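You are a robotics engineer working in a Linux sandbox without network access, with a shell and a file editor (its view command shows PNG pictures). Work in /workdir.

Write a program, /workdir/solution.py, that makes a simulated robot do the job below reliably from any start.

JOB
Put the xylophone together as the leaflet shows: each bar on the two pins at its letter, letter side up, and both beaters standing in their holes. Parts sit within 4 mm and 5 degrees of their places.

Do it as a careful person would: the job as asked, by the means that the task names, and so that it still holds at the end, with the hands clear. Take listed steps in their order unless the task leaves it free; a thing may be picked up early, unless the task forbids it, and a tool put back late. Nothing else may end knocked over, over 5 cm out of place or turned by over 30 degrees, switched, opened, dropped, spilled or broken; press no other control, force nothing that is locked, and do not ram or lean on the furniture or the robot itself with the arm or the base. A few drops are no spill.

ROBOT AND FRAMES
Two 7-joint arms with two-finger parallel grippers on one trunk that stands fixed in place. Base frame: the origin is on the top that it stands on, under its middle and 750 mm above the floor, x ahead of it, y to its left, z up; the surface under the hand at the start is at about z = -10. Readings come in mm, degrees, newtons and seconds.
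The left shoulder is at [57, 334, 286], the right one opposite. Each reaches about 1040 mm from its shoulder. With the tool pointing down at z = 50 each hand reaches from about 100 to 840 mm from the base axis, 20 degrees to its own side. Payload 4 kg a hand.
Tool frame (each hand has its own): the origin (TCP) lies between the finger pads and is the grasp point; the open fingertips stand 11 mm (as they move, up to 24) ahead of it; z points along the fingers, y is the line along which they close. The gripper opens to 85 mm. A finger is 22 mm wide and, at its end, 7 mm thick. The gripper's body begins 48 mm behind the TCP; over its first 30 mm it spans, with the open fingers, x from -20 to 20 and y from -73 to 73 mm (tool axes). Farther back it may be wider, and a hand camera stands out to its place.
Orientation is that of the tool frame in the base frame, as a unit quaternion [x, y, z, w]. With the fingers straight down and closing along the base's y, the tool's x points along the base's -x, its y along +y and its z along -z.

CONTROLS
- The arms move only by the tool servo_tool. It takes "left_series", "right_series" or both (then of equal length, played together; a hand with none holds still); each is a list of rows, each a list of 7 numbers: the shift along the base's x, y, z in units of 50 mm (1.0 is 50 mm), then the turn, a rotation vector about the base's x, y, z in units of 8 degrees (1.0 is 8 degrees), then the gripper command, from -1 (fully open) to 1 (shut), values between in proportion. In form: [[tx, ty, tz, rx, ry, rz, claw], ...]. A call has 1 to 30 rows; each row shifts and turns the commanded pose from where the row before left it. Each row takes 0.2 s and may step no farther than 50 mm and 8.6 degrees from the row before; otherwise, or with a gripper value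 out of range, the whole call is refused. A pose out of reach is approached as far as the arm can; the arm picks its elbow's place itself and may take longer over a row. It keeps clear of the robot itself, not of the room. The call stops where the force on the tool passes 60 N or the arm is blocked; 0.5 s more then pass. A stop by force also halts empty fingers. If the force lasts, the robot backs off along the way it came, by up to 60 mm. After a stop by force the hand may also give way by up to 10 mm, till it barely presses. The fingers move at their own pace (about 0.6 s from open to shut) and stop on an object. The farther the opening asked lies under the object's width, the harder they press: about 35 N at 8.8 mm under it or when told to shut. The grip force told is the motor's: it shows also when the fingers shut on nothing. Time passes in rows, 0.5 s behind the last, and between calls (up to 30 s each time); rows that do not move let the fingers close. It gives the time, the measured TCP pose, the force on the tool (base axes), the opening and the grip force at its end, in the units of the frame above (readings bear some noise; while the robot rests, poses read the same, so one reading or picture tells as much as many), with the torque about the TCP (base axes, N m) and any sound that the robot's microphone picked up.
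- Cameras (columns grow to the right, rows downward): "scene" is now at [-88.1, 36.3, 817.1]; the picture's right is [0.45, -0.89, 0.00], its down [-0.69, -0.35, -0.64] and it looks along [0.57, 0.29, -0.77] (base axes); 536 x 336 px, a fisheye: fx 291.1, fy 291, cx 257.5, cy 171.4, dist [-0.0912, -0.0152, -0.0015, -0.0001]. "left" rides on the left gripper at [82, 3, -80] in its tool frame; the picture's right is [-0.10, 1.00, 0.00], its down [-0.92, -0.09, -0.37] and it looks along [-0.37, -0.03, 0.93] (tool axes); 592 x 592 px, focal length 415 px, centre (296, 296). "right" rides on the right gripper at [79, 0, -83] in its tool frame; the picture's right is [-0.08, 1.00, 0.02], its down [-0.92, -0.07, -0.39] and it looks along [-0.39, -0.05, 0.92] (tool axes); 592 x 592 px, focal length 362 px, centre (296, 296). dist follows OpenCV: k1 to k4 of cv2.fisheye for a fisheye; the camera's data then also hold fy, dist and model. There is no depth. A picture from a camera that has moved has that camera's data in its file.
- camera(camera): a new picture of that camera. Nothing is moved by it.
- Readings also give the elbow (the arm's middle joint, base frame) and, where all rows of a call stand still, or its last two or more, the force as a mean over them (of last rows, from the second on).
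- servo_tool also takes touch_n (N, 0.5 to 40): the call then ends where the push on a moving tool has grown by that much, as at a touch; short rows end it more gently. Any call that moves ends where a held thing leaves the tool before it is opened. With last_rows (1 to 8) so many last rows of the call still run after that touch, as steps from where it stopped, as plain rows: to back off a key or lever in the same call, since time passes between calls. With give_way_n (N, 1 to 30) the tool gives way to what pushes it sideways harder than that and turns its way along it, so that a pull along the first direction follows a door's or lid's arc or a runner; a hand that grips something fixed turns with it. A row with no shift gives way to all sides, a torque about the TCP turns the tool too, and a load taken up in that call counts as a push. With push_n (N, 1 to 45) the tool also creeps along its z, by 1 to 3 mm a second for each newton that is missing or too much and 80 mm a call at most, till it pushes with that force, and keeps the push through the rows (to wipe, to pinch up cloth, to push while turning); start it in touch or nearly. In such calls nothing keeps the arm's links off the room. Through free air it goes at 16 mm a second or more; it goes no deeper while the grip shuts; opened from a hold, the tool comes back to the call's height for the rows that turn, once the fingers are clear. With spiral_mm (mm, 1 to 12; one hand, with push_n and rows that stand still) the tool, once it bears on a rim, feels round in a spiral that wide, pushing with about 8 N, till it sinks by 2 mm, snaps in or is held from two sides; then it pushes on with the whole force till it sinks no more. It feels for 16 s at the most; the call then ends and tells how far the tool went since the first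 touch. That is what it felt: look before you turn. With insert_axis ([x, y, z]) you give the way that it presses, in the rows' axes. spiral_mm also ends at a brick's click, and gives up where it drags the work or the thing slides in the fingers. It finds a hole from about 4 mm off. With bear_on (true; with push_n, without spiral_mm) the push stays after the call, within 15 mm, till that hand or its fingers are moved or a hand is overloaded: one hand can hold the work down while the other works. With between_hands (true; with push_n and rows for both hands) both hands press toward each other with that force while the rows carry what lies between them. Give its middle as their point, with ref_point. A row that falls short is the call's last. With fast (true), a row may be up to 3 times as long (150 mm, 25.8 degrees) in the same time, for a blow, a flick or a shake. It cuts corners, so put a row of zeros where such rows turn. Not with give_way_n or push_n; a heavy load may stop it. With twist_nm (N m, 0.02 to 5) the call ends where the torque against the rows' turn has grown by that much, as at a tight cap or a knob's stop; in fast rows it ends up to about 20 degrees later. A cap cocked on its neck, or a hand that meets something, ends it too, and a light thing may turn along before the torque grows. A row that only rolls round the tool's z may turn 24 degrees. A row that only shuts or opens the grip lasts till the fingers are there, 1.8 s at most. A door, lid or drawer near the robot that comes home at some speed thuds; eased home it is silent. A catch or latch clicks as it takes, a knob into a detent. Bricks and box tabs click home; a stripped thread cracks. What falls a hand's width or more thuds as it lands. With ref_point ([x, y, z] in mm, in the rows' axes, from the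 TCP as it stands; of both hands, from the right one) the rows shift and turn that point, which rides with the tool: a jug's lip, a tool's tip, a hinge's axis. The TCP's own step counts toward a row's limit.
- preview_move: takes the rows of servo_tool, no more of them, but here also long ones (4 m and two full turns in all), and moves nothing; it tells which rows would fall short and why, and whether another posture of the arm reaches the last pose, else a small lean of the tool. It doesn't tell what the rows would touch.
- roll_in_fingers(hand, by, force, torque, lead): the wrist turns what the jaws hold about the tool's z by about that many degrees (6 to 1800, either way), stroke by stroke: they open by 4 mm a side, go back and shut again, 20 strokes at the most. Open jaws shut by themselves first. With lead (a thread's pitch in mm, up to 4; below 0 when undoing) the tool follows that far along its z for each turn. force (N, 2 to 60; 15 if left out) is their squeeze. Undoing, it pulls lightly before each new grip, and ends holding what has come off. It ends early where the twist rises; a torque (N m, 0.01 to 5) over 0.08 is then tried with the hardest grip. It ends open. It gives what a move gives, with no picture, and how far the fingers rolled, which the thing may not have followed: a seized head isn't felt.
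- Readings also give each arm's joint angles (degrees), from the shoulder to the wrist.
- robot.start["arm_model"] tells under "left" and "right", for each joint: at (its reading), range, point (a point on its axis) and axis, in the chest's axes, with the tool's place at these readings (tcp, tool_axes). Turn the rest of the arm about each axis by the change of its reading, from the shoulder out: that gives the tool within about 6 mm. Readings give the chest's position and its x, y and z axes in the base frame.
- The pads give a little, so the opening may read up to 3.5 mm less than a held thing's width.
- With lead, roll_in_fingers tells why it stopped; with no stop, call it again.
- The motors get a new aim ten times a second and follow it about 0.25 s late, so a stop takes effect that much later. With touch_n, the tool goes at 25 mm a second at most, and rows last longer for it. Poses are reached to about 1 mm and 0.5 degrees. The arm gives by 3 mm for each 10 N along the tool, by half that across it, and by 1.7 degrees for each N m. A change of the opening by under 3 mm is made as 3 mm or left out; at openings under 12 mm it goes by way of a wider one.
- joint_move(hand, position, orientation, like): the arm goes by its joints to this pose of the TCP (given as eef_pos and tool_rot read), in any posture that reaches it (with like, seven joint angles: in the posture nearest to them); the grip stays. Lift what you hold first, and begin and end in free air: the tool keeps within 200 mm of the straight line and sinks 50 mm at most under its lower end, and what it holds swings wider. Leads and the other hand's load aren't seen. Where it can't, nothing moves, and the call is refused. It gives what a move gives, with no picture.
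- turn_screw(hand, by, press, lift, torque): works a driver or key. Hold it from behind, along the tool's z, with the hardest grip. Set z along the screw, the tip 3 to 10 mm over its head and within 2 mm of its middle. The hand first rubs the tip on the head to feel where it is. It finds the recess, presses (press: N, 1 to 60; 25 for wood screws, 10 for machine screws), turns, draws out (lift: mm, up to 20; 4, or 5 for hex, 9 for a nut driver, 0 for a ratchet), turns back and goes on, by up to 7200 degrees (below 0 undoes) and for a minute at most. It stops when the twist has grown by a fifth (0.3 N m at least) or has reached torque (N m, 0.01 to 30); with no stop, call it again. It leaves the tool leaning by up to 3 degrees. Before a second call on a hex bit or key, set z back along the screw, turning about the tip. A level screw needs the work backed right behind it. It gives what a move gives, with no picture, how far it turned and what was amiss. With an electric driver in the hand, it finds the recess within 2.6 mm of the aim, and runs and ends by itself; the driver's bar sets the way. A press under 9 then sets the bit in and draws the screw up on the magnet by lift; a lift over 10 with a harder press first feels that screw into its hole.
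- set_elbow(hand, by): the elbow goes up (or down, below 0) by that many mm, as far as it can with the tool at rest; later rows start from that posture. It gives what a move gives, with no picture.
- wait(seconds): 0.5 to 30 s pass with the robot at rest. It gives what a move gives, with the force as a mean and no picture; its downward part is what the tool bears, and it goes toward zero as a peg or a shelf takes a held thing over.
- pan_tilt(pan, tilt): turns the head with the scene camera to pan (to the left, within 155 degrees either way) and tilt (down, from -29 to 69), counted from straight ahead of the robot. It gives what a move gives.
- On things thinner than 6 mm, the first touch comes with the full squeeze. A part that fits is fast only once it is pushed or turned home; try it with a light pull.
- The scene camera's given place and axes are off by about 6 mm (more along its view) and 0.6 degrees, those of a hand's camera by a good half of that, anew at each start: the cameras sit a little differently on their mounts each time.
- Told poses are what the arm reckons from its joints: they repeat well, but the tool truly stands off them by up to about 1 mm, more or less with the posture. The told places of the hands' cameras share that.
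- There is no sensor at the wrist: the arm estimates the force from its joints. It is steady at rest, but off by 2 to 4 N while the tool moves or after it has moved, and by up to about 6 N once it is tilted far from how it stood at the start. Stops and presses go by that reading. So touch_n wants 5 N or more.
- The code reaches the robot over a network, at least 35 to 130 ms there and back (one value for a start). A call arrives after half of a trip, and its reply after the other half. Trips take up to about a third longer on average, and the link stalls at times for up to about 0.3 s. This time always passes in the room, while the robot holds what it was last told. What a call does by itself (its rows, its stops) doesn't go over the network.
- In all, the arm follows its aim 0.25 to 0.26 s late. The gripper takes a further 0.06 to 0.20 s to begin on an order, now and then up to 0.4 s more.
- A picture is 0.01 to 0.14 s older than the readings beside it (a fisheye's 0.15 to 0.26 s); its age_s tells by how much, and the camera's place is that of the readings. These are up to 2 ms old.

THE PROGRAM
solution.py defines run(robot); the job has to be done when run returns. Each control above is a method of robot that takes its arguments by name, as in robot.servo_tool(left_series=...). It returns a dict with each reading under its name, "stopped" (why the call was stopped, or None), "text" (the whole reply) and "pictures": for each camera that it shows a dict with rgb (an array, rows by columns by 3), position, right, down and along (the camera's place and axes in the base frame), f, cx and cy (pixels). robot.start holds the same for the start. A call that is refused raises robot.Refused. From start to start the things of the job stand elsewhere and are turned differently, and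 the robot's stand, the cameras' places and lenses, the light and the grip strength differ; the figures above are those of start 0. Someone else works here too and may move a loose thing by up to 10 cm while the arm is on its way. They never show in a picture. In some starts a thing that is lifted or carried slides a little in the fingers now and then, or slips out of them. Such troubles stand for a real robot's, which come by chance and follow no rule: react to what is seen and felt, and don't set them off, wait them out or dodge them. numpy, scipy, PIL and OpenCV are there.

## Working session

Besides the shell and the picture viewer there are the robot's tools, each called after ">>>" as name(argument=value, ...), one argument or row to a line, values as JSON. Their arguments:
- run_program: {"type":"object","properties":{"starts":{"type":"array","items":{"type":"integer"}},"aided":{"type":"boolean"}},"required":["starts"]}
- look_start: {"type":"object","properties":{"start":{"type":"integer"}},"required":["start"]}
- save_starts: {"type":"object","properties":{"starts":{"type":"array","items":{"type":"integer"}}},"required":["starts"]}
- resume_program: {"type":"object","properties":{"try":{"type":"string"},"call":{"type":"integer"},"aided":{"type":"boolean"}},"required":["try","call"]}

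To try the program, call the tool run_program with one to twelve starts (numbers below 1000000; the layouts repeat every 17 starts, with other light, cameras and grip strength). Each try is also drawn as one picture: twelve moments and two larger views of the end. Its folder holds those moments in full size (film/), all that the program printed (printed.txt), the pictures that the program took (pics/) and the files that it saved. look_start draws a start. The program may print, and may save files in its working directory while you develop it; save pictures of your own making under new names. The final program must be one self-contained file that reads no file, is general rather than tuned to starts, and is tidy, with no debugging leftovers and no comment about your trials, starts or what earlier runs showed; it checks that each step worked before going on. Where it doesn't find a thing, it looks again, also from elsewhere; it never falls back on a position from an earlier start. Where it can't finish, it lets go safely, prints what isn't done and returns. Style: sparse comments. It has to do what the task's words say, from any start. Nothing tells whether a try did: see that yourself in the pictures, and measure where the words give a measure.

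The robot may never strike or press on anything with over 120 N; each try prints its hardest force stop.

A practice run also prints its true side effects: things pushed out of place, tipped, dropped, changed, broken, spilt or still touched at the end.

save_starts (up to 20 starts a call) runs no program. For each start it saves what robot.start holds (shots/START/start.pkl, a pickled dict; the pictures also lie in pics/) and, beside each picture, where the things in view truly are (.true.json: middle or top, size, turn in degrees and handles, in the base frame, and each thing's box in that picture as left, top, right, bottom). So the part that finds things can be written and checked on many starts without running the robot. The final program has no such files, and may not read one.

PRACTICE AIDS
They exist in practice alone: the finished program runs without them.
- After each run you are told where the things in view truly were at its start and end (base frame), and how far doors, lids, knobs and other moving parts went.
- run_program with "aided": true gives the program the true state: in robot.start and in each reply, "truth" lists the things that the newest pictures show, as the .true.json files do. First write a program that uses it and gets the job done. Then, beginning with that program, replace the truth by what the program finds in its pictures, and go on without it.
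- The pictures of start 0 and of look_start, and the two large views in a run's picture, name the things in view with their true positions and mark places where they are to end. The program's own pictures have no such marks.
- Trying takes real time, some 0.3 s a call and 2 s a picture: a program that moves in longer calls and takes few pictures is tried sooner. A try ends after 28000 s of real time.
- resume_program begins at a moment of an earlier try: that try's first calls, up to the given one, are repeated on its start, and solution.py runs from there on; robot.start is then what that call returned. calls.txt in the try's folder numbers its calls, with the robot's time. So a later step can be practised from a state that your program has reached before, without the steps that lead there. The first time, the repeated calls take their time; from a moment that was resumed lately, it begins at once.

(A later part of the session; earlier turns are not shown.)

```bash
cd /workdir && python3 dev/ev.py 037; ls runs/037_start81; cat runs/037_start81/log.txt | head -150
```

```text
037_start79 t=778]  frame moved 0.4 bars<=1.3 beaters [(0.9, 0), (0.9, 0)] nudges | 14 14 0> 15 0> 1 | 1 | 1 1
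    BAR c v052 !! 299.10 stopped in row 4 (right hand): the held thing left the tool; the commanded pose is now the
    BAR c v052 TROUBLE stopped in row 4 (right hand): the held thing left the tool; the commanded pose is now the m
    BAR c v060 STRAY (([ 307.6 , -626.68, -3.41]), ([ 5.52, -0.27, -1.84]))
    BAR g v084 !! 450.10 stopped in row 11 (left hand): the held thing left the tool; the commanded pose is now the
    BAR g v084 TROUBLE stopped in row 11 (left hand): the held thing left the tool; the commanded pose is now the m
    BAR g v092 STRAY (([ 283.34, -369.76, -2.38]), ([ 7.86, 0.15, -178.87]))
    BAR g v094 TROUBLE it is not between the jaws
    BAR g v102 STRAY (([ 363.39, -377.99, -3.1 ]), ([ 8.27, -0.36, -178.46]))
    BAR g v105 handover 23.2 [-1.3 1.1 0.6] [-2. -0.3 2.8]
037_start81 t=830]  BAD G 282 frame moved 0.3 bars<=1.2 beaters [(1.2, 1), (1.2, 0)] nudges | 6 6 0> 9 0> 0 | 2 | 2 0 | | | 2 0
    BAR E v025 draggings
    BAR G v039 TROUBLE it is not between the jaws
    BAR G v046 STRAY (([ 84.79, -408.97, -1.69]), ([-9.01, -0.06, 1.24]))
    BAR G v046 TROUBLE no hand can take it
    BAR G v048 TROUBLE no hand can take it
   x4 BAR G v048 TROUBLE no hand can take it
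   x8 BAR G v048 TROUBLE no hand can take it
037_start84 t=627]  frame moved 0.9 bars<=1.7 beaters [(1.1, 0), (0.5, 0)] nudges | 15 15 0> 1 | 1 | 1 1
cal.pk
calls.txt
end.pk
film
film.png
log.txt
pics
printed.txt
solution.py
stray045.pk
stray047.pk
v000.pkl
v001.pkl
v002.pkl
v003.pkl
v004.pkl
v005.pkl
v006.pkl
v007.pkl
v008.pkl
v009.pkl
v010.pkl
v011.pkl
v012.pkl
v013.pkl
v014.pkl
v015.pkl
v016.pkl
v017.pkl
v018.pkl
v019.pkl
v020.pkl
v021.pkl
v022.pkl
v023.pkl
v024.pkl
v025.pkl
v026.pkl
v027.pkl
v028.pkl
v029.pkl
v030.pkl
v031.pkl
v032.pkl
v033.pkl
v034.pkl
v035.pkl
v036.pkl
v037.pkl
v038.pkl
v039.pkl
v040.pkl
v041.pkl
v042.pkl
v043.pkl
v044.pkl
v045.pkl
v046.pkl
v047.pkl
v048.pkl
v049.pkl
v050.pkl
v051.pkl
v052.pkl
v053.pkl
v054.pkl
v055.pkl
v056.pkl
v057.pkl
v058.pkl
v059.pkl
v060.pkl
v061.pkl
v062.pkl
v063.pkl
v064.pkl
v065.pkl
v066.pkl
v067.pkl
v068.pkl
v069.pkl
v070.pkl
v071.pkl
v072.pkl
v073.pkl
v074.pkl
v075.pkl
v076.pkl
v077.pkl
v078.pkl
v079.pkl
v080.pkl
v081.pkl
v082.pkl
v083.pkl
v084.pkl
v085.pkl
v086.pkl
v087.pkl
v088.pkl
v089.pkl
v090.pkl
v091.pkl
v092.pkl
v093.pkl
v094.pkl
v095.pkl
v096.pkl
v097.pkl
v098.pkl
v099.pkl
v100.pkl
v101.pkl
v102.pkl
v103.pkl
v104.pkl
v105.pkl
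v106.pkl
v107.pkl
v108.pkl
v109.pkl
v110.pkl
  [v000 scene t=16]
  [v001 scene t=18]
overview 1.00 [ 269.14 -134.83   -5.  ] 84.03 1.05 0.92 [ 589.44 -181.42   -5.  ]
  [v002 left t=23]
  [v003 left t=26]
  [v004 left t=31]
   elbow [  57.8   35.8  -34.    73.8   32.4   80.2 -108.3] [ 76.1  31.4  -0.5  75.   13.8  74.3 -94.5]
  [v005 left t=38]
  [v006 left t=40]
  [v007 left t=45]
   elbow [ 15.3  38.1 -47.1  82.8   1.9  69.3  89.5] [ 30.   31.5 -19.7  83.4 -15.4  71.1 104. ]
  [v008 left t=51]
  [v009 right t=61]
  [v010 right t=63]
  [v011 right t=68]
   elbow [ -0.5  25.8 -75.5 104.9  28.4  79.6 -80.4] [ 11.9  15.6 -52.  105.2  17.8  74.3 -67. ]
  [v012 right t=74]
   elbow [  3.   27.4 -59.8  96.7  19.8  81.2 -24.5] [ 26.8  18.2 -22.7  97.3   5.9  77.9  -8.2]
  [v013 right t=78]
  [v014 right t=82]
  [v015 right t=87]
   support [226, 214, 402, 326, 402, 388, 413, 324]
   support [226, 214, 403, 327, 401, 387, 413, 323, 286, 319, 58, 128, 58, 147]
calibrated 8 [ 276.19 -140.18   -9.89] 84.18 106.75 214
   sees C(0.2) A(0.2) H(0.1) c(0.4) e(0.5) f(-0.2) g(-0.2)
   beater fit [-0.95  2.55  1.27  0.   -0.01  0.44] [18 11  0]
   beater fit [ 0.05  1.84  1.44  0.   -0.36  1.47] [21 30  0]
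   beater fit [ 2.43 -1.3   0.44  0.    0.81 -1.1 ] [20 26  3]
   beater fit [ 3.45 -1.78 -0.23  0.    1.04 -0.47] [24 15  1]
   beater fit [-0.51  1.81  1.86  0.   -0.18  0.12] [25 19  9]
   beater fit [ 1.4  -0.68  2.14 -0.    0.01 -0.51] [26  5  0]
   beater fit [ 1.62 -0.57  1.33  0.    0.17 -0.78] [17 10  0]
   beater fit [ 2.31 -2.13 -0.5   0.    0.57 -2.26] [19 10 15]
   beater fit [-0.57  1.75  1.4   0.    0.13 -0.62] [18 14  0]
   beater fit [ 3.82 -1.57 -1.36 -0.   -0.25 -2.3 ] [20 25  5]
   beater fit [ 1.77  0.82  1.59  0.   -0.03 -0.03] [21 16  0]
   beater fit [ 2.05  0.5   1.66 -0.    0.05  0.18] [19 12  0]
   beater fit [-3.82  2.58  2.66 -0.    0.54  1.44] [24 12  0]
   beater fit [ 3.2   0.78 -0.26 -0.    0.09  1.05] [23  9  0]
   beater fit [ 3.17 -0.92 -0.1   0.    0.03 -1.11] [26  5  0]
   beater fit [ 3.04 -2.19 -1.56  0.   -2.22  1.63] [19 17 14]
   beater fit [ 3.11  1.29 -0.25 -0.    0.27  1.27] [22  8  0]
   beater fit [-2.37  4.32  2.59 -0.    0.61  1.  ] [19 32 15]
   beater fit [-1.55 -4.    0.31  0.    0.24 -2.08] [24 23  0]
   beater fit [-2.38 -3.71  0.35  0.    0.31 -1.86] [21 16  0]
   beater fit [-4.29 -0.89 -0.    0.    0.05 -0.78] [22 11  0]
   beater fit [-3.19 -1.26  1.33 -0.   -0.06 -0.72] [22 17  0]
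   beater fit [-3.28  1.14 -1.81 -0.   -4.99 -2.46] [19 28  6]
   beater fit [ 2.89 -1.54  1.59 -0.   -0.19 -1.47] [21 11  0]
   beater fit [-2.29 -5.   -0.12  0.    0.25 -2.03] [19 52  1]
   beater fit [-0.07 -4.36  0.34  0.    0.07 -1.35] [18 11  0]
   beater fit [ 1.16 -3.66  0.54  0.    0.19 -2.72] [16 25  0]
   beater fit [-1.39  3.72  2.34 -0.    1.42  2.44] [20 14  5]
   beater fit [-2.4   3.68  2.76 -0.    2.04  0.44] [23 25  2]
   beater fit [ 3.47  1.7   1.13  0.   -0.19  3.29] [21 15  0]
   beater fit [ 3.06 -0.51 -1.4   0.   -0.92  1.87] [16 16  7]
   beater fit [ 3.    0.84  1.29  0.   -0.06  1.  ] [15 41  0]
   beater fit [ 2.79  2.37  1.51 -0.    0.39  2.62] [16 34  0]
   beater fit [3.68 1.57 0.31 0.   0.05 0.56] [21 15  0]
   beater fit [ 3.92 -0.39  0.23  0.    0.07 -1.47] [21 13  0]
   beater fit [-3.74  0.3   0.18 -0.    0.08  2.26] [20 12  0]
   beater fit [ 3.33  1.58  1.13  0.   -0.36  2.54] [20 19  0]
   beater fit [ 4.   -1.   -0.39  0.   -0.76  1.52] [18 14  2]
   beater fit [ 3.5  -0.52  1.46 -0.    0.02 -0.51] [18 17  0]
   beater fit [ 1.74  0.22  1.64 -0.    0.01 -0.  ] [23 15  0]
   beater fit [ 1.54 -0.49  1.82  0.    0.    0.02] [27 11  0]
   beater fit [ 1.3  -1.08  1.31 -0.   -0.19 -0.98] [25  8  0]
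   beaters []
   sees A(-0.1,moved 0.3) H(0.1,moved 0.3) c(-0.0,moved 0.5) f(-0.1,moved 0.2) g(-0.0,moved 0.2)
   beater fit [ 1.35  0.91  0.09 -0.   -0.45 -0.38] [15 32  6]
   beater fit [ 3.29  0.6   1.28  0.   -0.2   0.46] [16 22  0]
   beater fit [-0.    3.2   1.54  0.   -0.2   1.58] [17 39  0]
   beater fit [ 5.29 -1.28 -2.52  0.   -0.52 -0.38] [24 15  2]
   beater fit [-1.17  2.71  2.71 -0.    0.44  1.6 ] [24 14  3]
   beater fit [ 2.92 -1.35  2.09 -0.   -0.04 -0.91] [22  8  0]
   beater fit [ 2.74  0.94  1.55  0.   -0.08  0.8 ] [20  5  0]
   beater fit [ 4.27 -0.81 -1.11  0.   -0.37 -0.8 ] [18 11 15]
   beater fit [-2.73  1.07  1.55 -0.   -0.    0.16] [18 11  0]
   beater fit [ 2.25  2.25  1.12  0.   -0.13  0.62] [19 20  0]
   beater fit [ 4.   -1.11 -0.36 -0.   -0.79 -1.  ] [22 18  2]
   beater fit [ 3.11  0.36  1.55 -0.    0.11  0.14] [21 12  0]
   beater fit [-4.03  1.78  0.81 -0.    0.21  0.89] [17 10  7]
   beater fit [3.84 1.62 0.4  0.   0.   0.16] [24 11  0]
   beater fit [ 4.11 -1.17  0.52 -0.    0.04  0.53] [21  3  0]
   beater fit [ 3.38  1.6  -0.01 -0.    0.42  2.66] [19 17  0]
   beater fit [-2.67  4.43  4.15 -0.    0.72  1.59] [21 34 15]
   beater fit [-3.31  1.78  0.24  0.   -0.1   0.75] [18 14  0]
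   beater fit [-2.03 -2.96  1.12  0.    0.11 -2.44] [22 21  0]
   beater fit [-3.58 -1.03  0.64  0.    0.08 -1.31] [23  8  0]
   beater fit [-0.97  3.11  1.06  0.   -0.05  1.06] [20 17  0]
   beater fit [0.04 2.54 6.41 0.   1.35 0.11] [16 29  1]
   beater fit [ 3.78  0.53  0.79 -0.    0.02  0.27] [18  7  0]
   beater fit [ 3.39 -1.66  1.07 -0.   -0.35 -2.34] [18 10  0]
   beater fit [-1.89 -3.51  0.53 -0.   -0.13 -1.19] [17 44  0]
   beater fit [ 0.14 -3.09  1.12 -0.   -0.04 -0.78] [18 10  0]
   beater fit [ 3.19  0.79  1.05  0.   -0.11  1.47] [15 13  0]
   beater fit [-1.17  2.26  3.5  -0.    1.43  1.15] [19 11  6]
   beater fit [ 1.88  0.86  0.91  0.   -0.02  0.33] [20 12  0]
   beater fit [-2.21 -0.21  0.54 -0.    0.05 -1.41] [18 31  0]
   beater fit [ 1.35 -1.39  0.9   0.   -0.12  0.29] [14  9  0]
   beater fit [-0.25  1.75  1.61  0.   -0.34  2.18] [19  2  0]
   beater fit [ 0.97  1.86  1.56  0.    0.18 -0.91] [21  2  0]
   beaters []
   sees E(-0.2)
   beater fit [ 1.68 -1.36 -0.38  0.   -0.27  3.17] [21  1  0]
   beater fit [-0.3   0.12  1.7   0.   -0.73  2.29] [21 50  0]
   beater fit [-1.96 -0.35 -0.09  0.    0.23 -1.05] [23 13  0]
   beater fit [ 1.79 -1.4  -0.14  0.   -0.32  2.61] [20  7  0]
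   beater fit [-1.33 -1.21  0.23  0.    0.05 -0.11] [20 16  0]
   beater fit [ 0.26  0.59 -2.5  -0.    1.33  0.61] [18 14  6]
   beater fit [ 2.44 -1.9  -0.08 -0.   -0.01 -2.29] [21 12  0]
   beater fit [ 2.99 -0.33 -0.11 -0.    0.22  1.52] [18 17  0]
   beater fit [ 0.02 -2.63 -0.97 -0.   -1.17 -2.57] [18  5 13]
   beater fit [ 2.27 -1.49 -0.36 -0.    0.03 -0.53] [22 15  0]
   beater fit [ 0.17 -1.   -2.59  0.    0.5  -0.5 ] [19 20 14]
   beater fit [-3.94 -0.28  2.02 -0.   -0.39 -0.88] [22 23  7]
   beater fit [ 1.38  0.56 -5.42  0.   -1.6   0.3 ] [40 74  8]
   beater fit [-0.21  0.18  1.08 -0.    0.67  0.32] [40 63  6]
   beaters [array([ 427.08, -503.94,    0.61]), array([ 475.89, -501.62,   10.27])]
   rest 0.67 [ 472.37 -496.07   -9.89] 99.39
   sees D(-0.1) E(-0.2,moved 0.1) F(-0.1) G(-0.3) d(-0.3)
   beater fit [ 0.35  0.47  1.43  0.    0.04 -0.56] [23 16  6]
   beater fit [-0.15 -0.54  1.05 -0.   -0.06 -0.03] [19 19  0]
   beater fit [ 0.95  1.38  0.18  0.   -0.25  1.39] [22 16 10]
   beater fit [ 0.89 -1.4   0.8  -0.   -0.29 -0.84] [23 22  0]
   beater fit [-0.5   0.3   1.06  0.    0.17 -0.37] [19 16  0]
   beater fit [-0.92  0.8   1.13  0.    0.14 -0.37] [20 15  0]
   beater fit [ 0.75  0.6   1.7   0.   -0.13  0.98] [20 11  0]
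   beater fit [ 0.84 -0.65  1.57 -0.   -0.11 -2.58] [24 17  0]
   beater fit [-0.97 -0.29  1.48 -0.   -0.09 -0.13] [24 14  0]
   beater fit [-0.54  0.15 -1.22  0.    0.77 -1.43] [22 20  3]
   beater fit [-0.35  0.39  1.09  0.    0.36 -1.07] [19 21  0]
   beater fit [ 1.51 -0.72 -0.46  0.   -0.22  1.9 ] [17  4  0]
   beater fit [-3.86 -2.9   1.04  0.   -0.22  0.52] [15 38  0]
   beater fit [ 0.49 -1.87  1.44 -0.   -0.2  -0.49] [18 32  0]
   beater fit [ 0.29 -3.13  1.94 -0.   -0.39 -1.21] [17 41  0]
   beater fit [ 2.94 -1.23 -0.16  0.    0.11 -1.61] [24 11  0]
   beater fit [-0.54 -1.01  0.54  0.    0.15 -0.09] [16 45  0]
   beater fit [-2.88 -0.6   0.15  0.    0.22 -1.84] [21 17  0]
   beater fit [ 2.97  0.73  0.21 -0.    1.14  0.61] [21 17  7]
   beater fit [ 2.67  1.   -0.19 -0.    0.02  1.34] [20 18  0]
   beater fit [-1.74  0.01 -2.36  0.   -0.33  0.87] [21 16  5]
   beater fit [ 2.16 -0.53  0.66 -0.    0.01 -0.23] [19 18  0]
   beater fit [ 2.69 -1.87  0.46 -0.   -0.02 -1.77] [17 20  0]
   beater fit [ 1.37  2.16  5.74 -0.    3.42  0.65] [20 15 10]
   beater fit [ 0.6   1.51  0.64 -0.    0.62  0.38] [17 35 11]
   beater fit [ 1.22 -1.3   0.43  0.    0.22 -1.08] [22 23  0]
   beater fit [-1.56 -0.75 -0.65  0.   -0.41 -0.38] [20 19  8]
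   beater fit [ 1.48 -0.38 -5.25  0.   -1.18  0.66] [40 76  9]
   beater fit [-0.17 -0.2   0.55 -0.    0.2  -0.2 ] [40 75  8]
```

```bash
cd /workdir && cat src/f_room.py src/h_plan.py
```

```text
# ---------------------------------------------------------------- reach and clearance

def shoulder(name):
    return np.array([60.0, 330.0 * SIDE[name], 286.0])


def nearer_hand(point):
    return "left" if point[1] > 0 else "right"


def opposite(name):
    return "right" if name == "left" else "left"


def wrist_of(name, tool):
    return tool([0, 0, -WRIST_TO_TCP]) - shoulder(name)


def upright_joints(name, tool):
    """Joint angles that reach the pose with the elbow straight up, or None."""
    wrist = wrist_of(name, tool)
    span, out = np.linalg.norm(wrist), np.hypot(*wrist[:2])
    if not 252 < span < 728 or out < 170:
        return None
    elbow = np.degrees(np.arccos((span ** 2 - UPPER_ARM ** 2 - FOREARM ** 2) / (2 * UPPER_ARM * FOREARM)))
    lift = np.degrees(np.arctan2(out, wrist[2]) - np.arccos((span ** 2 + UPPER_ARM ** 2 - FOREARM ** 2) / (2 * span * UPPER_ARM)))
    rest = (turn(heading(wrist) * UP) @ turn([0, lift + elbow, 0])).T @ tool.R
    twist = wrap(2 * heading(rest[:, 2])) / 2
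    rest = turn(-twist * UP) @ rest
    bend, spin = heading(rest[[2, 0], 2]), heading(-rest[1, [1, 0]])
    side = SIDE[name]
    return np.array([-side * heading(wrist), lift, 0, elbow, side * twist, bend, side * spin]) if abs(bend) < 112 else None


def strain(name, tool):
    """How awkward the pose is for the arm; infinite where it is out of reach."""
    joints = upright_joints(name, tool)
    if joints is None or joints[0] > 97 or abs(joints[6] + joints[4] / 2) > 180:
        return np.inf
    excess = np.array([abs(joints[6]) - 120, joints[3] - 138, 35 - joints[3], abs(joints[4]) - 30,
                       15 - joints[5], joints[5] - 98, joints[0] - 80])
    return np.maximum(excess, 0) @ [0.25, 1.5, 1.0, 0.2, 1.0, 1.0, 3.0]


def within_reach(name, tool):
    """The pose, shifted along the arm's plane as far as the elbow's range asks for."""
    wrist = wrist_of(name, tool)
    out = np.hypot(*wrist[:2])
    nearest, farthest = (np.sqrt(max(span ** 2 - wrist[2] ** 2, 190 ** 2)) for span in (256, 726))
    return tool.shifted(unit(wrist * [1, 1, 0]) * (np.clip(out, nearest, farthest) - out))


def hand_spheres(opening):
    """The hand as rows of x, y, z and radius in tool axes; the first four are the fingertips."""
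    half = opening / 2
    quarter = np.array([[7.5, half + 3.5, 20.5, 3.5], [4, half + 6.5, 8, 6], [5, half + 7, -8, 7],
                        [8, half + 22, -26, 11], [8, half / 2 + 41, -46, 13], [8, half / 4 + 51, -67, 15]])
    body = [[0, 0, -105, 42], [-42, 0, -98, 26], [86, 0, -98, 24], [58, 28, -152, 30], [58, -28, -152, 30],
            [0, 0, -155, 50], [0, 0, -205, 52], [0, 0, -255, 55], [0, 0, -310, 70]]
    mirrored = quarter[:, None] * [[1, 1, 1, 1], [1, -1, 1, 1], [-1, 1, 1, 1], [-1, -1, 1, 1]]
    return np.vstack([mirrored.reshape(-1, 4), body])


def rod_distance(P, a, b):
    t = np.clip((P - a) @ (b - a) / ((b - a) @ (b - a)), 0, 1)
    return np.linalg.norm(P - a - t[..., None] * (b - a), axis=-1)


def bar_distance(P, bar, k):
    half = np.array([BAR_LENGTH[k], BAR_WIDTH, 0]) / 2
    return box_distance(bar.inverse()(P), -half - BAR_HEIGHT * UP, half) * bar.scale


class Table:
    """What is known to stand and lie on the table."""

    def __init__(self, frame, leaflet):
        self.frame, self.leaflet, self.middle = frame, leaflet, frame.p[1]
        self.loose, self.seated = {}, set()
        self.beaters, self.standing, self.upright, self.rest = [], set(), set(), None
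        self.offsets, self.misses = np.zeros((2, 3)), []

    def forget(self, thing):
        self.loose = {k: bar for k, bar in self.loose.items() if bar is not thing}
        self.beaters = [beater for beater in self.beaters if beater is not thing]

    def slot(self, k, yaw=90):
        return self.frame @ Pose([SLOT_X[k], SLOT_Y, SEAT + BAR_HEIGHT], turn(yaw * UP))

    def socket(self, i):
        return self.frame @ Pose(SOCKETS[i] + (SHAFT_LENGTH - SOCKET_DEPTH) * UP, turn([0, -90, 0]))

    def ball(self, i):
        return self.socket(i).p + self.offsets[i]

    def lies_flat(self, bar):
        heights = self.frame.inverse()(bar(points([-50, 50], [-12, 12], 0)))[:, 2]
        return bar.R[2, 2] > 0 and np.abs(heights - BAR_HEIGHT).max() < 2.5

    def woodwork(self):
        """Corners of the known things that may have a bar's colour."""
        section = points(0, [-11, 11], [BOARD_TOP, SEAT])
        rails = [np.vstack([rail_point(k, side, 0) + section for k in (-0.8, 11.8)]) for side in (1, -1)]
        bars = [*self.loose.items(), *((k, self.slot(k)) for k in self.seated)]
        leaflet = self.leaflet(points([-LEAFLET_WIDTH / 2, LEAFLET_WIDTH / 2], [0, 200], 0)[:, [0, 1, 1]] * [1, LEAFLET_SLOPE, 1])
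        block = points(BLOCK_X, BLOCK_Y, [BOARD_TOP, BLOCK_TOP])
        return [leaflet, *map(self.frame, rails + [block]), *(bar(bar_corners(k, 1.5)) for k, bar in bars)]

    def frame_distance(self, P):
        Q = self.frame.inverse()(P)
        off_rail = np.abs(Q[..., 1] - SLOT_Y) - HOLE_OFFSET[0] + 2.208 * (Q[..., 0] - SLOT_X[0]) / 34
        on_rail = np.stack([Q[..., 0], off_rail, Q[..., 2]], -1)
        parts = [box_distance(Q, [-BOARD_X - 1, -BOARD_Y - 1, 0], [BOARD_X + 1, BOARD_Y + 1, BOARD_TOP]),
                 box_distance(Q, [BLOCK_X[0], BLOCK_Y[0], 0], [BLOCK_X[1], BLOCK_Y[1], BLOCK_TOP]),
                 box_distance(on_rail, [-212, -RAIL_FOOT, 0], [212, RAIL_FOOT, SEAT])]
        on_rail[..., 0] -= SLOT_X[np.clip(np.round(Q[..., 0] / 34 + 5.5), 0, 11).astype(int)]
        parts.append(rod_distance(on_rail, 0 * UP, PIN_TOP * UP) - PIN_RADIUS)
        return np.min([np.min(parts, 0) * self.frame.scale, *(bar_distance(P, self.slot(k), k) for k in self.seated)], 0)

    def unlikeness(self, view, frame, held=None):
        """Share of the board's green, ahead of the fingers, that does not suit this pose of the frame."""
        table = copy.copy(self)
        table.frame, ground = frame, view.ground(frame.p[2], 5, 70)
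        q = view.project(ground)
        ground = ground[view.shows(q) & (q[..., 1] < 1.08 * view.centre[1]) & (table.frame_distance(ground) < 30)]
        heights, sight = np.r_[2:57:3, 60:125:5], view.camera.p - ground
        P = ground + frame.scale * heights[:, None, None] * sight / sight[:, 2:]
        free = np.minimum(table.frame_distance(P), bar_distance(P, *held) if held else np.inf)
        board, above = free[heights < BOARD_TOP].min(0), free[heights > BOARD_TOP + 3].min(0)
        plain = np.linalg.norm(P[heights > BOARD_TOP][0] - frame(LETTERS)[:, None], axis=2).min(0) > 12
        green = view.read(view.redness, ground) < view.source.green
        wrong = np.where(green, (above < -2) | (board > 2), (above > 3) & (board < -2) & plain)
        return wrong.sum() / max((green | wrong).sum(), 1)

    def landing(self, eye, ball):
        """Where a ball lies that seems to be at `ball`: there, or on the xylophone if that is in the line of sight."""
        sight = np.linspace(eye, ball, 200)
        free = self.frame_distance(sight)
        return sight[np.flatnonzero(free[:np.argmax(free < 3)] > BALL_RADIUS)[-1]] if free.min() < 3 else ball

    def hides(self, eye, P):
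        """Whether a standing beater's ball is in the line of sight to one of the points."""
        return any(rod_distance(self.ball(i), point, eye) < 22 for i in self.standing for point in P)

    def distance(self, P, but=None):
        """From each point to the nearest thing, not counting the table top and the thing `but`."""
        Q = self.leaflet.inverse()(P)
        before_face = (Q[..., 2] * LEAFLET_SLOPE - Q[..., 1]) / np.hypot(1, LEAFLET_SLOPE)
        box = box_distance(Q, [-LEAFLET_WIDTH / 2, 0, 0], [LEAFLET_WIDTH / 2, LEAFLET_DEPTH, LEAFLET_HEIGHT])
        parts = [self.frame_distance(P), np.maximum(before_face, box) * self.leaflet.scale - 12]
        parts += [TABLE_DEPTH - P[..., 0], np.maximum(TABLE_HALF - np.abs(P[..., 1] - self.middle), P[..., 2] - RAILING_TOP)]
        parts += [np.linalg.norm(P[..., :2] - post[:2], axis=-1) - 50 for post in (UP, *map(shoulder, SIDE))]
        parts += [rod_distance(P, self.frame(SOCKETS[i]), self.ball(i)) - BALL_RADIUS * self.frame.scale for i in self.standing]
        parts += [bar_distance(P, bar, k) for k, bar in self.loose.items() if bar is not but]
        if self.rest:
            parts += [box_distance(self.rest.inverse()(P), *box) * self.rest.scale - 2 for box in REST_BOXES]
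        for beater in self.beaters:
            if beater is not but:
                parts.append(rod_distance(P, beater.p, beater([-SHAFT_LENGTH, 0, 0])) - SHAFT_RADIUS * beater.scale)
                parts.append(np.linalg.norm(P - beater.p, axis=-1) - BALL_RADIUS * beater.scale)
        return np.min(parts, 0)

    def gaps(self, tools, spheres, but=None):
        """Free space round each sphere at each pose of the tool."""
        P = np.array([tool(spheres[:, :3]) for tool in tools])
        return self.distance(P, but) - spheres[:, 3]


# ---------------------------------------------------------------- choosing grasps

class Grasp:
    """A hand, the jaws' opening, and a thing's pose in the tool frame, where it is taken and where it is put."""

    def __init__(self, cost, name, opening, hold, start, goal):
        self.cost, self.name, self.opening, self.hold, self.start, self.goal = cost, name, opening, hold, start, goal

    def tool_at(self, thing):
        return thing @ self.hold.inverse()

    def is_like(self, other):
        return self.name == other.name and apart(self.tool_at(self.goal), other.tool_at(other.goal), 100 * np.eye(3)) < 30


def easiest_first(grasps):
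    return sorted((grasp for grasp in grasps if np.isfinite(grasp.cost)), key=lambda grasp: grasp.cost)


def spun(pose, rotvec):
    return Pose(pose.p, pose.R @ turn(rotvec), pose.scale)


def same_way_round(bar, like):
    return bar if bar.R[:, 0] @ like.R[:, 0] > 0 else spun(bar, 180 * UP)


def backed_off(tool, by):
    return tool.shifted(-by * tool.R[:, 2])


def pinch(lean, along, depth, scale):
    """A thing's pose in the tool frame when it is gripped at `along` its x, the fingertips `depth` under its origin."""
    R = pointing(0, lean)
    lowest = FINGERTIP * -R[2, 2] + 11 * abs(R[2, 0])
    return Pose([along - 18 * R[0, 2], 0, lowest - depth], R).inverse() @ Pose(0 * UP, np.eye(3), scale)


def width_held(hold):
    return np.abs(hold.R[1]) @ [0, BAR_WIDTH, BAR_HEIGHT] * hold.scale


def crowding(gaps):
    """Cost of coming near things with the fingers and the hand's body; infinite where they would touch."""
    fingers, body = gaps[..., :12].min(), gaps[..., 12:].min()
    return np.inf if fingers < 0.3 or body < 2 else 6 * max(0, 3 - fingers) + max(0, 15 - body)


def takings(table, tool, width, thing):
    """(cost, hand, opening) for coming at the thing along the tool's axis."""
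    way, spheres = [backed_off(tool, by) for by in (0, 20, 70)], hand_spheres(width)
    if (tool(spheres[:, :3])[:, 2] - spheres[:, 3]).min() < table.frame.p[2]:
        return []
    near, spare = min((crowding(table.gaps(way, hand_spheres(width + spare), thing)) + 1.5 * (12 - spare), spare)
                      for spare in (12, 8, 5))
    near += 40 * sum(np.linalg.norm(tool([0, 0, 18]) - miss) < 8 for miss in table.misses)
    costs = {name: near + max(strain(name, way[0]), strain(name, way[-1])) for name in SIDE}
    return [(cost, name, width + spare) for name, cost in costs.items() if np.isfinite(cost)]


def bar_grasps(table, k, bar, goal):
    """Ways in which one hand can take the bar and bring it to the goal."""
    found, width, itself = [], BAR_WIDTH * bar.scale, table.loose.get(k)
    for lean, along in itertools.product((0, 10, 20, 30, 40, -10), (0, -12, 12, -25, 25)):
        hold = pinch(lean, along, BAR_HEIGHT * bar.scale - 2.5, bar.scale)
        takes, puts = [], []
        for start, end in ((spun(bar, yaw * UP), spun(goal, yaw * UP)) for yaw in (0, 180)):
            takes += [(*taking, start) for taking in takings(table, start @ hold.inverse(), width, itself)]
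            tool = end @ hold.inverse()
            body = table.gaps([tool], hand_spheres(width + 10)[16:], itself).min()
            near = np.inf if body < 2 else max(0, 15 - body)
            puts += [(near + max(strain(name, tool), strain(name, tool.shifted(55 * UP))), name, end) for name in SIDE]
        for (taking, name, opening, start), (putting, other, end) in itertools.product(takes, puts):
            if name == other:
                swing = np.linalg.norm(turn_between(start.R, end.R))
                cost = taking + putting + max(0.6 * lean, -1.5 * lean) + 0.5 * abs(along + 4) + 0.04 * swing
                found.append(Grasp(cost, name, opening, hold, start, end))
    return easiest_first(found)


def mountings(table, k):
    return bar_grasps(table, k, table.loose[k], table.slot(k))


def bar_rim(k):
    return points(np.linspace(-0.5, 0.5, 15) * BAR_LENGTH[k], [-BAR_WIDTH / 2, BAR_WIDTH / 2], -5)


def free_spots(table, thing, goal, lying, body, yaws):
    """Poses in which the thing would lie free on the table, first those that are on its way to the goal."""
    places = points(np.arange(200, 500, 35), table.middle + np.arange(-480, 481, 30), table.frame.p[2])
    between = [350, (thing.p[1] + goal.p[1]) / 2, 0]
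    for place, yaw in itertools.product(sorted(places, key=lambda p: np.linalg.norm(p - between)), yaws):
        spot = Pose(place, turn(yaw * UP), thing.scale) @ lying
        if table.distance(spot(body), thing).min() > 22:
            yield spot


def bar_relayings(table, k):
    """Ways to lay the bar on a free spot from which it can be mounted."""
    bar, slot, found = table.loose[k], table.slot(k), []
    spots = free_spots(table, bar, slot, Pose(BAR_HEIGHT * UP, np.eye(3)), bar_rim(k), (0, 90))
    for spot in itertools.islice(spots, 0, 60, 3):
        onward = bar_grasps(table, k, spot, slot)
        for grasp in bar_grasps(table, k, bar, spot)[:3] if onward else ():
            grasp.cost += onward[0].cost
            found.append(grasp)
    return easiest_first(found)


def turnings(table, k):
    """Ways to take a bar that lies anyhow and hold it out with its lettered face toward the other hand."""
    bar, found = table.loose[k], []
    for quarters, yaw, lean, along, depth in itertools.product(range(1, 4), (0, 180), (0, 15, 30), (-20, 20, -38, 38), (11, 7)):
        hold = spun(pinch(lean, along, depth * bar.scale, bar.scale), yaw * UP) @ rolled(quarters)
        tool = bar @ hold.inverse()
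        for cost, name, opening in takings(table, tool, width_held(hold), bar) if tool.R[2, 2] < -0.6 else ():
            for camera_side in (0, 180):
                R = turn([-SIDE[name] * (45 if quarters % 2 else 90), 0, 0]) @ pointing(camera_side, lean)
                offer = Pose([340, 0, 270], R)
                taker = opposite(name)
                effort = strain(name, offer) + strain(taker, offer @ hold @ receiving(offer @ hold, hold).inverse())
                if (offer @ hold).R[1, 2] * SIDE[taker] > 0.5:
                    found.append(Grasp(cost + effort + 0.6 * lean + abs(along) - 4 * depth, name, opening, hold, bar, offer @ hold))
    return easiest_first(found)


def receiving(bar, other_hold):
    """The hold, from the lettered side, on a bar that the other hand holds out."""
    taken = other_hold.inverse()([0, 0, 18])[0] * bar.scale
    forward = np.sign(bar.R[0, 0])
    return spun(pinch(0, forward * (taken - 56 * np.sign(taken)), 11, bar.scale), 90 * (1 - forward) * UP)


def draggings(table, k):
    """Ways to draw a hemmed-in bar clear under the shut fingertips."""
    bar, later, found, presses = table.loose[k], copy.copy(table), [], []
    quarters = round(heading(bar.R[2, [2, 1]]) / 90)
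    for lean, yaw in itertools.product((0, 10, 20, 30, 40), (0, 90, 180, 270)):
        hold = spun(pinch(lean, 0, 0, bar.scale), yaw * UP) @ rolled(quarters)
        for cost, name, _ in takings(table, bar @ hold.inverse(), 0, bar):
            presses.append((cost + lean + 10 * (yaw % 180 > 0), name, hold))
    for shift in points([0, -30, 30, -60, 60], [0, -10, 10, -20, 20, -30, 30, -60, 60], 0)[1:] @ turn(-heading(bar.R[:, 0]) * UP):
        free = [table.distance(bar(bar_rim(k)) + share * shift, bar).min() for share in (0, 0.3, 0.6, 1)]
        if min(free) >= min(free[0] - 1, 4):
            moved = bar.shifted(shift)
            later.loose = {**table.loose, k: moved}
            onward = turnings(later, k) if quarters else bar_grasps(later, k, moved, moved)
            for cost, name, hold in presses if onward else ():
                cost += strain(name, moved @ hold.inverse()) + onward[0].cost + 0.3 * np.linalg.norm(shift)
                found.append(Grasp(cost, name, 37.0, hold, bar, moved))
    return easiest_first(found)


def beater_hold(table, beater, lean, along, yaw=0):
    """The hold on the shaft at `along`; with a yaw of 0 the ball is on the camera's side."""
    place = beater([along, 0, 0])
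    depth = np.clip(min(place[2] - table.frame.p[2], table.frame_distance(place)) - 2, 3, 7 + abs(lean) / 5)
    return spun(pinch(lean, 0, depth, beater.scale), yaw * UP) @ Pose([-along, 0, 0], np.eye(3))


def standings(table, hold, socket, beater):
    """(cost, hand, goal) for standing a beater that is held so in the socket, from all sides."""
    found = []
    for angle in range(0, 360, 15):
        goal = spun(table.socket(socket), [angle, 0, 0])
        tool = goal @ hold.inverse()
        way = [tool, tool.shifted(70 * UP), backed_off(tool, 50)]
        costs = {name: max(strain(name, pose) for pose in way) for name in SIDE}
        if np.isfinite(min(costs.values())):
            gap = table.gaps(way, hand_spheres(24), beater).min()
            found += [(cost + 2 * max(0, 23 - gap), name, goal) for name, cost in costs.items() if gap > 7]
    return found


def beater_grasps(table, beater, socket, leans=(-30, -20, -10, 0, 10), places=range(-104, -39, 8)):
    """Ways in which one hand can take the beater by its shaft and stand it in the socket."""
    found = []
    for lean, along in itertools.product(leans, places):
        hold = beater_hold(table, beater, lean, along)
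        takes = takings(table, beater @ hold.inverse(), 2 * SHAFT_RADIUS, beater)
        puts = standings(table, hold, socket, beater) if takes else []
        for (taking, name, opening), (putting, other, goal) in itertools.product(takes, puts):
            if name == other:
                found.append(Grasp(taking + putting + abs(lean + 20) + 0.4 * abs(along + 66), name, opening, hold, beater, goal))
    return easiest_first(found)


def beater_relayings(table, beater, socket):
    """Ways to lay the beater on a free spot from which it can be stood up."""
    lying, found = Pose([75, 0, 12.5], turn([0, -2.7, 0])), []
    spots = free_spots(table, beater, table.socket(socket), lying, np.linspace(TIP, -0.1 * TIP, 12), (0, 90, 180, 270))
    onward = easiest_first(grasp for spot in itertools.islice(spots, 0, 150, 5)
                           for grasp in beater_grasps(table, spot, socket, [-20], [-64])[:1])
    for lean, along, yaw in itertools.product((0, 15, 30, -15), range(-110, -29, 20), (0, 180)):
        hold = beater_hold(table, beater, lean, along, yaw)
        takes = takings(table, beater @ hold.inverse(), 2 * SHAFT_RADIUS, beater)
        for (taking, name, opening), then in itertools.product(takes, onward[:6]):
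            for putting, other, _ in takings(table, then.start @ hold.inverse(), 2 * SHAFT_RADIUS, beater):
                if name == other:
                    cost = taking + putting + then.cost + abs(lean) + 0.4 * abs(along + 60)
                    found.append(Grasp(cost, name, opening, hold, beater, then.start))
    return easiest_first(found)


def easing(table, name, socket):
    """The tool's pose behind a leaning beater's ball, and the push that brings the ball nearest to the middle."""
    others, ways = copy.copy(table), []
    others.standing = table.standing - {socket}
    for askew, lean, side in itertools.product((0, 12, -12, 35, -35, 55, -55, 75, -75), (0, 15, -15, 30, -30), (1, -1)):
        back = np.cos(np.radians(askew)) * turn(askew * UP) @ table.offsets[socket]
        run_up = 5 * unit(back)
        tool = Pose(table.ball(socket) + run_up, pointing(heading(side * back), lean)).nudged([20 * side, 0, -13, 0, 0, 0])
        way = [backed_off(tool, by) for by in range(0, 51, 5)]
        gap = others.gaps(way, hand_spheres(NOTCH)).min()
        cost = max(strain(name, way[0]), strain(name, way[-1])) + 2 * abs(askew) + 0.4 * abs(lean) + 3 * max(0, 8 - gap)
        if gap > 3 and np.isfinite(cost):
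            ways.append((cost, tool, -back - run_up))
    if not ways:
        raise Trouble("no hand gets at its ball")
    log("   easing", min(way[0] for way in ways))  #D
    return min(ways, key=lambda way: way[0])[1:]


def next_beater(table):
    """The beater to stand next, with its socket, such that it is least in the way of the other."""
    def least_cost(table, beater, socket):
        return min((grasp.cost for grasp in beater_grasps(table, beater, socket, (-25, -10, 5), (-85, -66, -45))), default=300)

    def total_cost(option):
        beater, socket = option
        later = copy.copy(table)
        later.standing, later.beaters = table.standing | {socket}, [other for other in table.beaters if other is not beater]
        return least_cost(table, beater, socket) + sum(least_cost(later, other, 1 - socket) for other in later.beaters)

    return min(itertools.product(table.beaters, {0, 1} - table.standing), key=total_cost)
```

```bash
cd /workdir && grep -v "beater fit\|elbow" runs/037_start81/log.txt | sed -n '30,140p' | cut -c1-200; cat runs/037_start81/printed.txt | tail -20
```

```text
   rest 0.67 [ 476.01 -495.53   -9.89] 100.67
BAR C
   grasp left cost 5.38 hold [12.   -0.   11.55] 0.00 open 38.69 goal [ 246.93 -337.86   49.89] [-0. -0. -1.]
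   mountings
  [v016 left t=108]
   sees C(0.6,moved 0.8)
  [v017 left t=111]
   bar fit [0.26 0.   0.62 0.01 0.01 0.06] [120  61]
   bar fit [0.26 0.   0.62 0.01 0.01 0.06] [120  61]
   gap 0.11 [-0.4 -0.3  1.4] [ 16.3  44.6  28.6 108.3 -35.3  36.2  56.3]
  [v018 left t=126]
   bar fit [ 0.48 -0.48  0.71  0.03  0.07  0.08] [113  62]
   bar fit [ 0.48 -0.48  0.71  0.03  0.07  0.08] [113  62]
   frame -0.11 -0.23 -0.13 79
   unlike 0.11
   error [  0.87   0.03 -14.66   0.87  -0.14 -14.41]
  [v019 left t=127]
   bar fit [-0.    0.2   0.33  0.02 -0.13  0.  ] [113  61]
   bar fit [-0.01  0.21  0.32  0.02 -0.13  0.  ] [113  61]
   frame 0.04 0.10 -0.16 70
   unlike 0.12
   error [ 0.57 -0.11 -0.54  0.57 -0.36 -0.32]
   down False [-0.21  0.04  0.78] 0.50 [ 0.7 -0.6  2. ]
  [v020 left t=132]
   bar fit [ 0.06 -0.24  0.85  0.    0.14 -0.03] [129  56]
   seated (np.float64(1.0), np.True_)
BAR D
   grasp right cost 22.67 hold [-0.8  -0.   13.44] 10.00 open 38.69 goal [ 250.61 -301.75   49.89] [-0.17  0.02 -0.98]
   mountings
  [v021 right t=145]
   sees D(0.3,moved 0.7) d(0.1,moved 0.7)
  [v022 right t=148]
   bar fit [-0.02  0.01  0.65  0.   -0.08 -0.01] [127  63]
   bar fit [-0.02  0.01  0.65  0.   -0.08 -0.01] [127  63]
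   gap -0.19 [ 1.2  1.  -0.3] [-32.9  36.8  25.9 133.7 -21.5  20.1  72.8]
  [v023 right t=156]
   bar fit [ 0.45 -0.77  0.91  0.   -0.22 -0.1 ] [93 64]
   bar fit [ 0.45 -0.77  0.9   0.   -0.22 -0.1 ] [92 64]
   frame -0.08 -0.01 -0.09 101
   unlike 0.47
   error [ -0.44   0.38 -14.22  -0.43   0.49 -14.86]
  [v024 right t=158]
   bar fit [-0.38  0.01 -0.32 -0.   -0.02 -0.21] [97 64]
   bar fit [-0.36  0.01 -0.29 -0.   -0.03 -0.21] [98 64]
   frame -0.10 0.53 -0.09 90
   unlike 0.00
   error [-0.21  0.38  0.27 -0.21  0.43  0.01]
   down False [ 0.81  0.09 15.09] 14.79 [ 2.  -1.3 -0.7]
  [v025 right t=162]
   bar fit [-0.51  0.02  0.61  0.    0.16 -0.05] [140  53]
   seated (np.float64(1.0), np.True_)
BAR E
   grasp left cost 85.52 hold [-1.36 -0.   25.7 ] -7.85 open 37.00 goal [ 256.62 -416.      5.06] [-0.01 -0.17 -0.98]
   draggings
  [v026 left t=185]
   sees E(0.4,moved 0.4)
   dragged [ 26.97 -24.95   0.3 ] [-3.3  1.1  7.8]
  [v027 left t=196]
   sees E(0.3)
   grasp right cost 33.10 hold [-0.8  -0.   13.44] 10.00 open 38.69 goal [ 254.29 -265.65   49.89] [-0.17  0.02 -0.98]
   mountings
  [v028 right t=209]
   sees E(0.4,moved 0.6)
  [v029 right t=212]
   bar fit [ 0.49  0.16  0.45  0.   -0.05  0.03] [114  64]
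   bar fit [ 0.49  0.16  0.45  0.   -0.05  0.03] [114  64]
   gap -0.19 [0.8 1.4 0.3] [ -4.   34.6  21.3 140.8 -27.5  17.6  49.2]
  [v030 right t=218]
   bar fit [ 0.6  -1.6   0.73  0.01 -0.36  0.16] [96 64]
   bar fit [ 0.6  -1.6   0.73  0.01 -0.36  0.16] [96 64]
   frame 0.08 0.18 -0.00 91
   unlike 0.16
   error [ -0.72   1.01 -14.42  -0.72   0.66 -15.13]
  [v031 right t=220]
   bar fit [ 0.23  0.    0.26  0.02  0.   -0.04] [98 62]
   bar fit [ 0.25  0.    0.27  0.01 -0.   -0.04] [97 61]
   frame 0.00 0.17 0.02 84
   unlike 0.00
   error [ 0.18  0.   -0.63  0.18  0.68 -0.66]
   down False [-0.22  0.57 14.37] 14.24 [ 2.2 -0.7 -1.3]
  [v032 right t=224]
   bar fit [0.53 0.63 0.42 0.   0.25 0.11] [139  51]
   seated (np.float64(1.0), np.True_)
BAR F
   grasp right cost 50.09 hold [11.27 -0.   22.48] -30.00 open 38.69 goal [ 257.97 -229.54   49.89] [-0.5   0.05 -0.87]
   mountings
  [v033 right t=235]
   sees F(0.1,moved 0.2)
  [v034 right t=238]
   bar fit [-0.18 -0.49  0.84  0.    0.33  0.11] [104  64]
   bar fit [-0.18 -0.49  0.84  0.    0.33  0.11] [104  64]
   gap -0.19 [1.7 0.9 0.3] [ -12.5   42.8   21.6  138.9   -3.7   27.9 -150.4]
  [v035 right t=257]
   bar fit [-0.01  0.18  0.97  0.    0.39  0.02] [102  64]
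   bar fit [-0.01  0.18  0.97  0.    0.39  0.02] [103  64]
   frame -0.15 -0.30 0.06 77
   unlike 0.00
   error [ -1.1   -0.35 -15.02  -1.1    0.23 -14.13]
  [v036 right t=259]
   bar fit [ 0.44  0.31 -0.09  0.   -0.09 -0.14] [102  64]
   bar fit [ 0.44  0.31 -0.09  0.   -0.09 -0.14] [102  64]
   frame -0.09 0.01 0.03 66
   unlike 0.22
   error [-0.08 -0.81  0.5  -0.08 -0.25  0.4 ]
   down False [-0.51  0.05 15.25] 15.12 [-0.5 -0.3 -0.2]
  [v037 right t=264]
   bar fit [0.29 0.41 0.48 0.   0.04 0.24] [140  42]
   seated (np.float64(1.0), np.True_)
BAR G
   grasp right cost 46.71 hold [ 0.87 -0.   16.48] -30.00 open 38.69 goal [ 261.65 -193.43   49.89] [-0.5   0.05 -0.87]
   mountings
Not done: bar G (no hand can take it).
```

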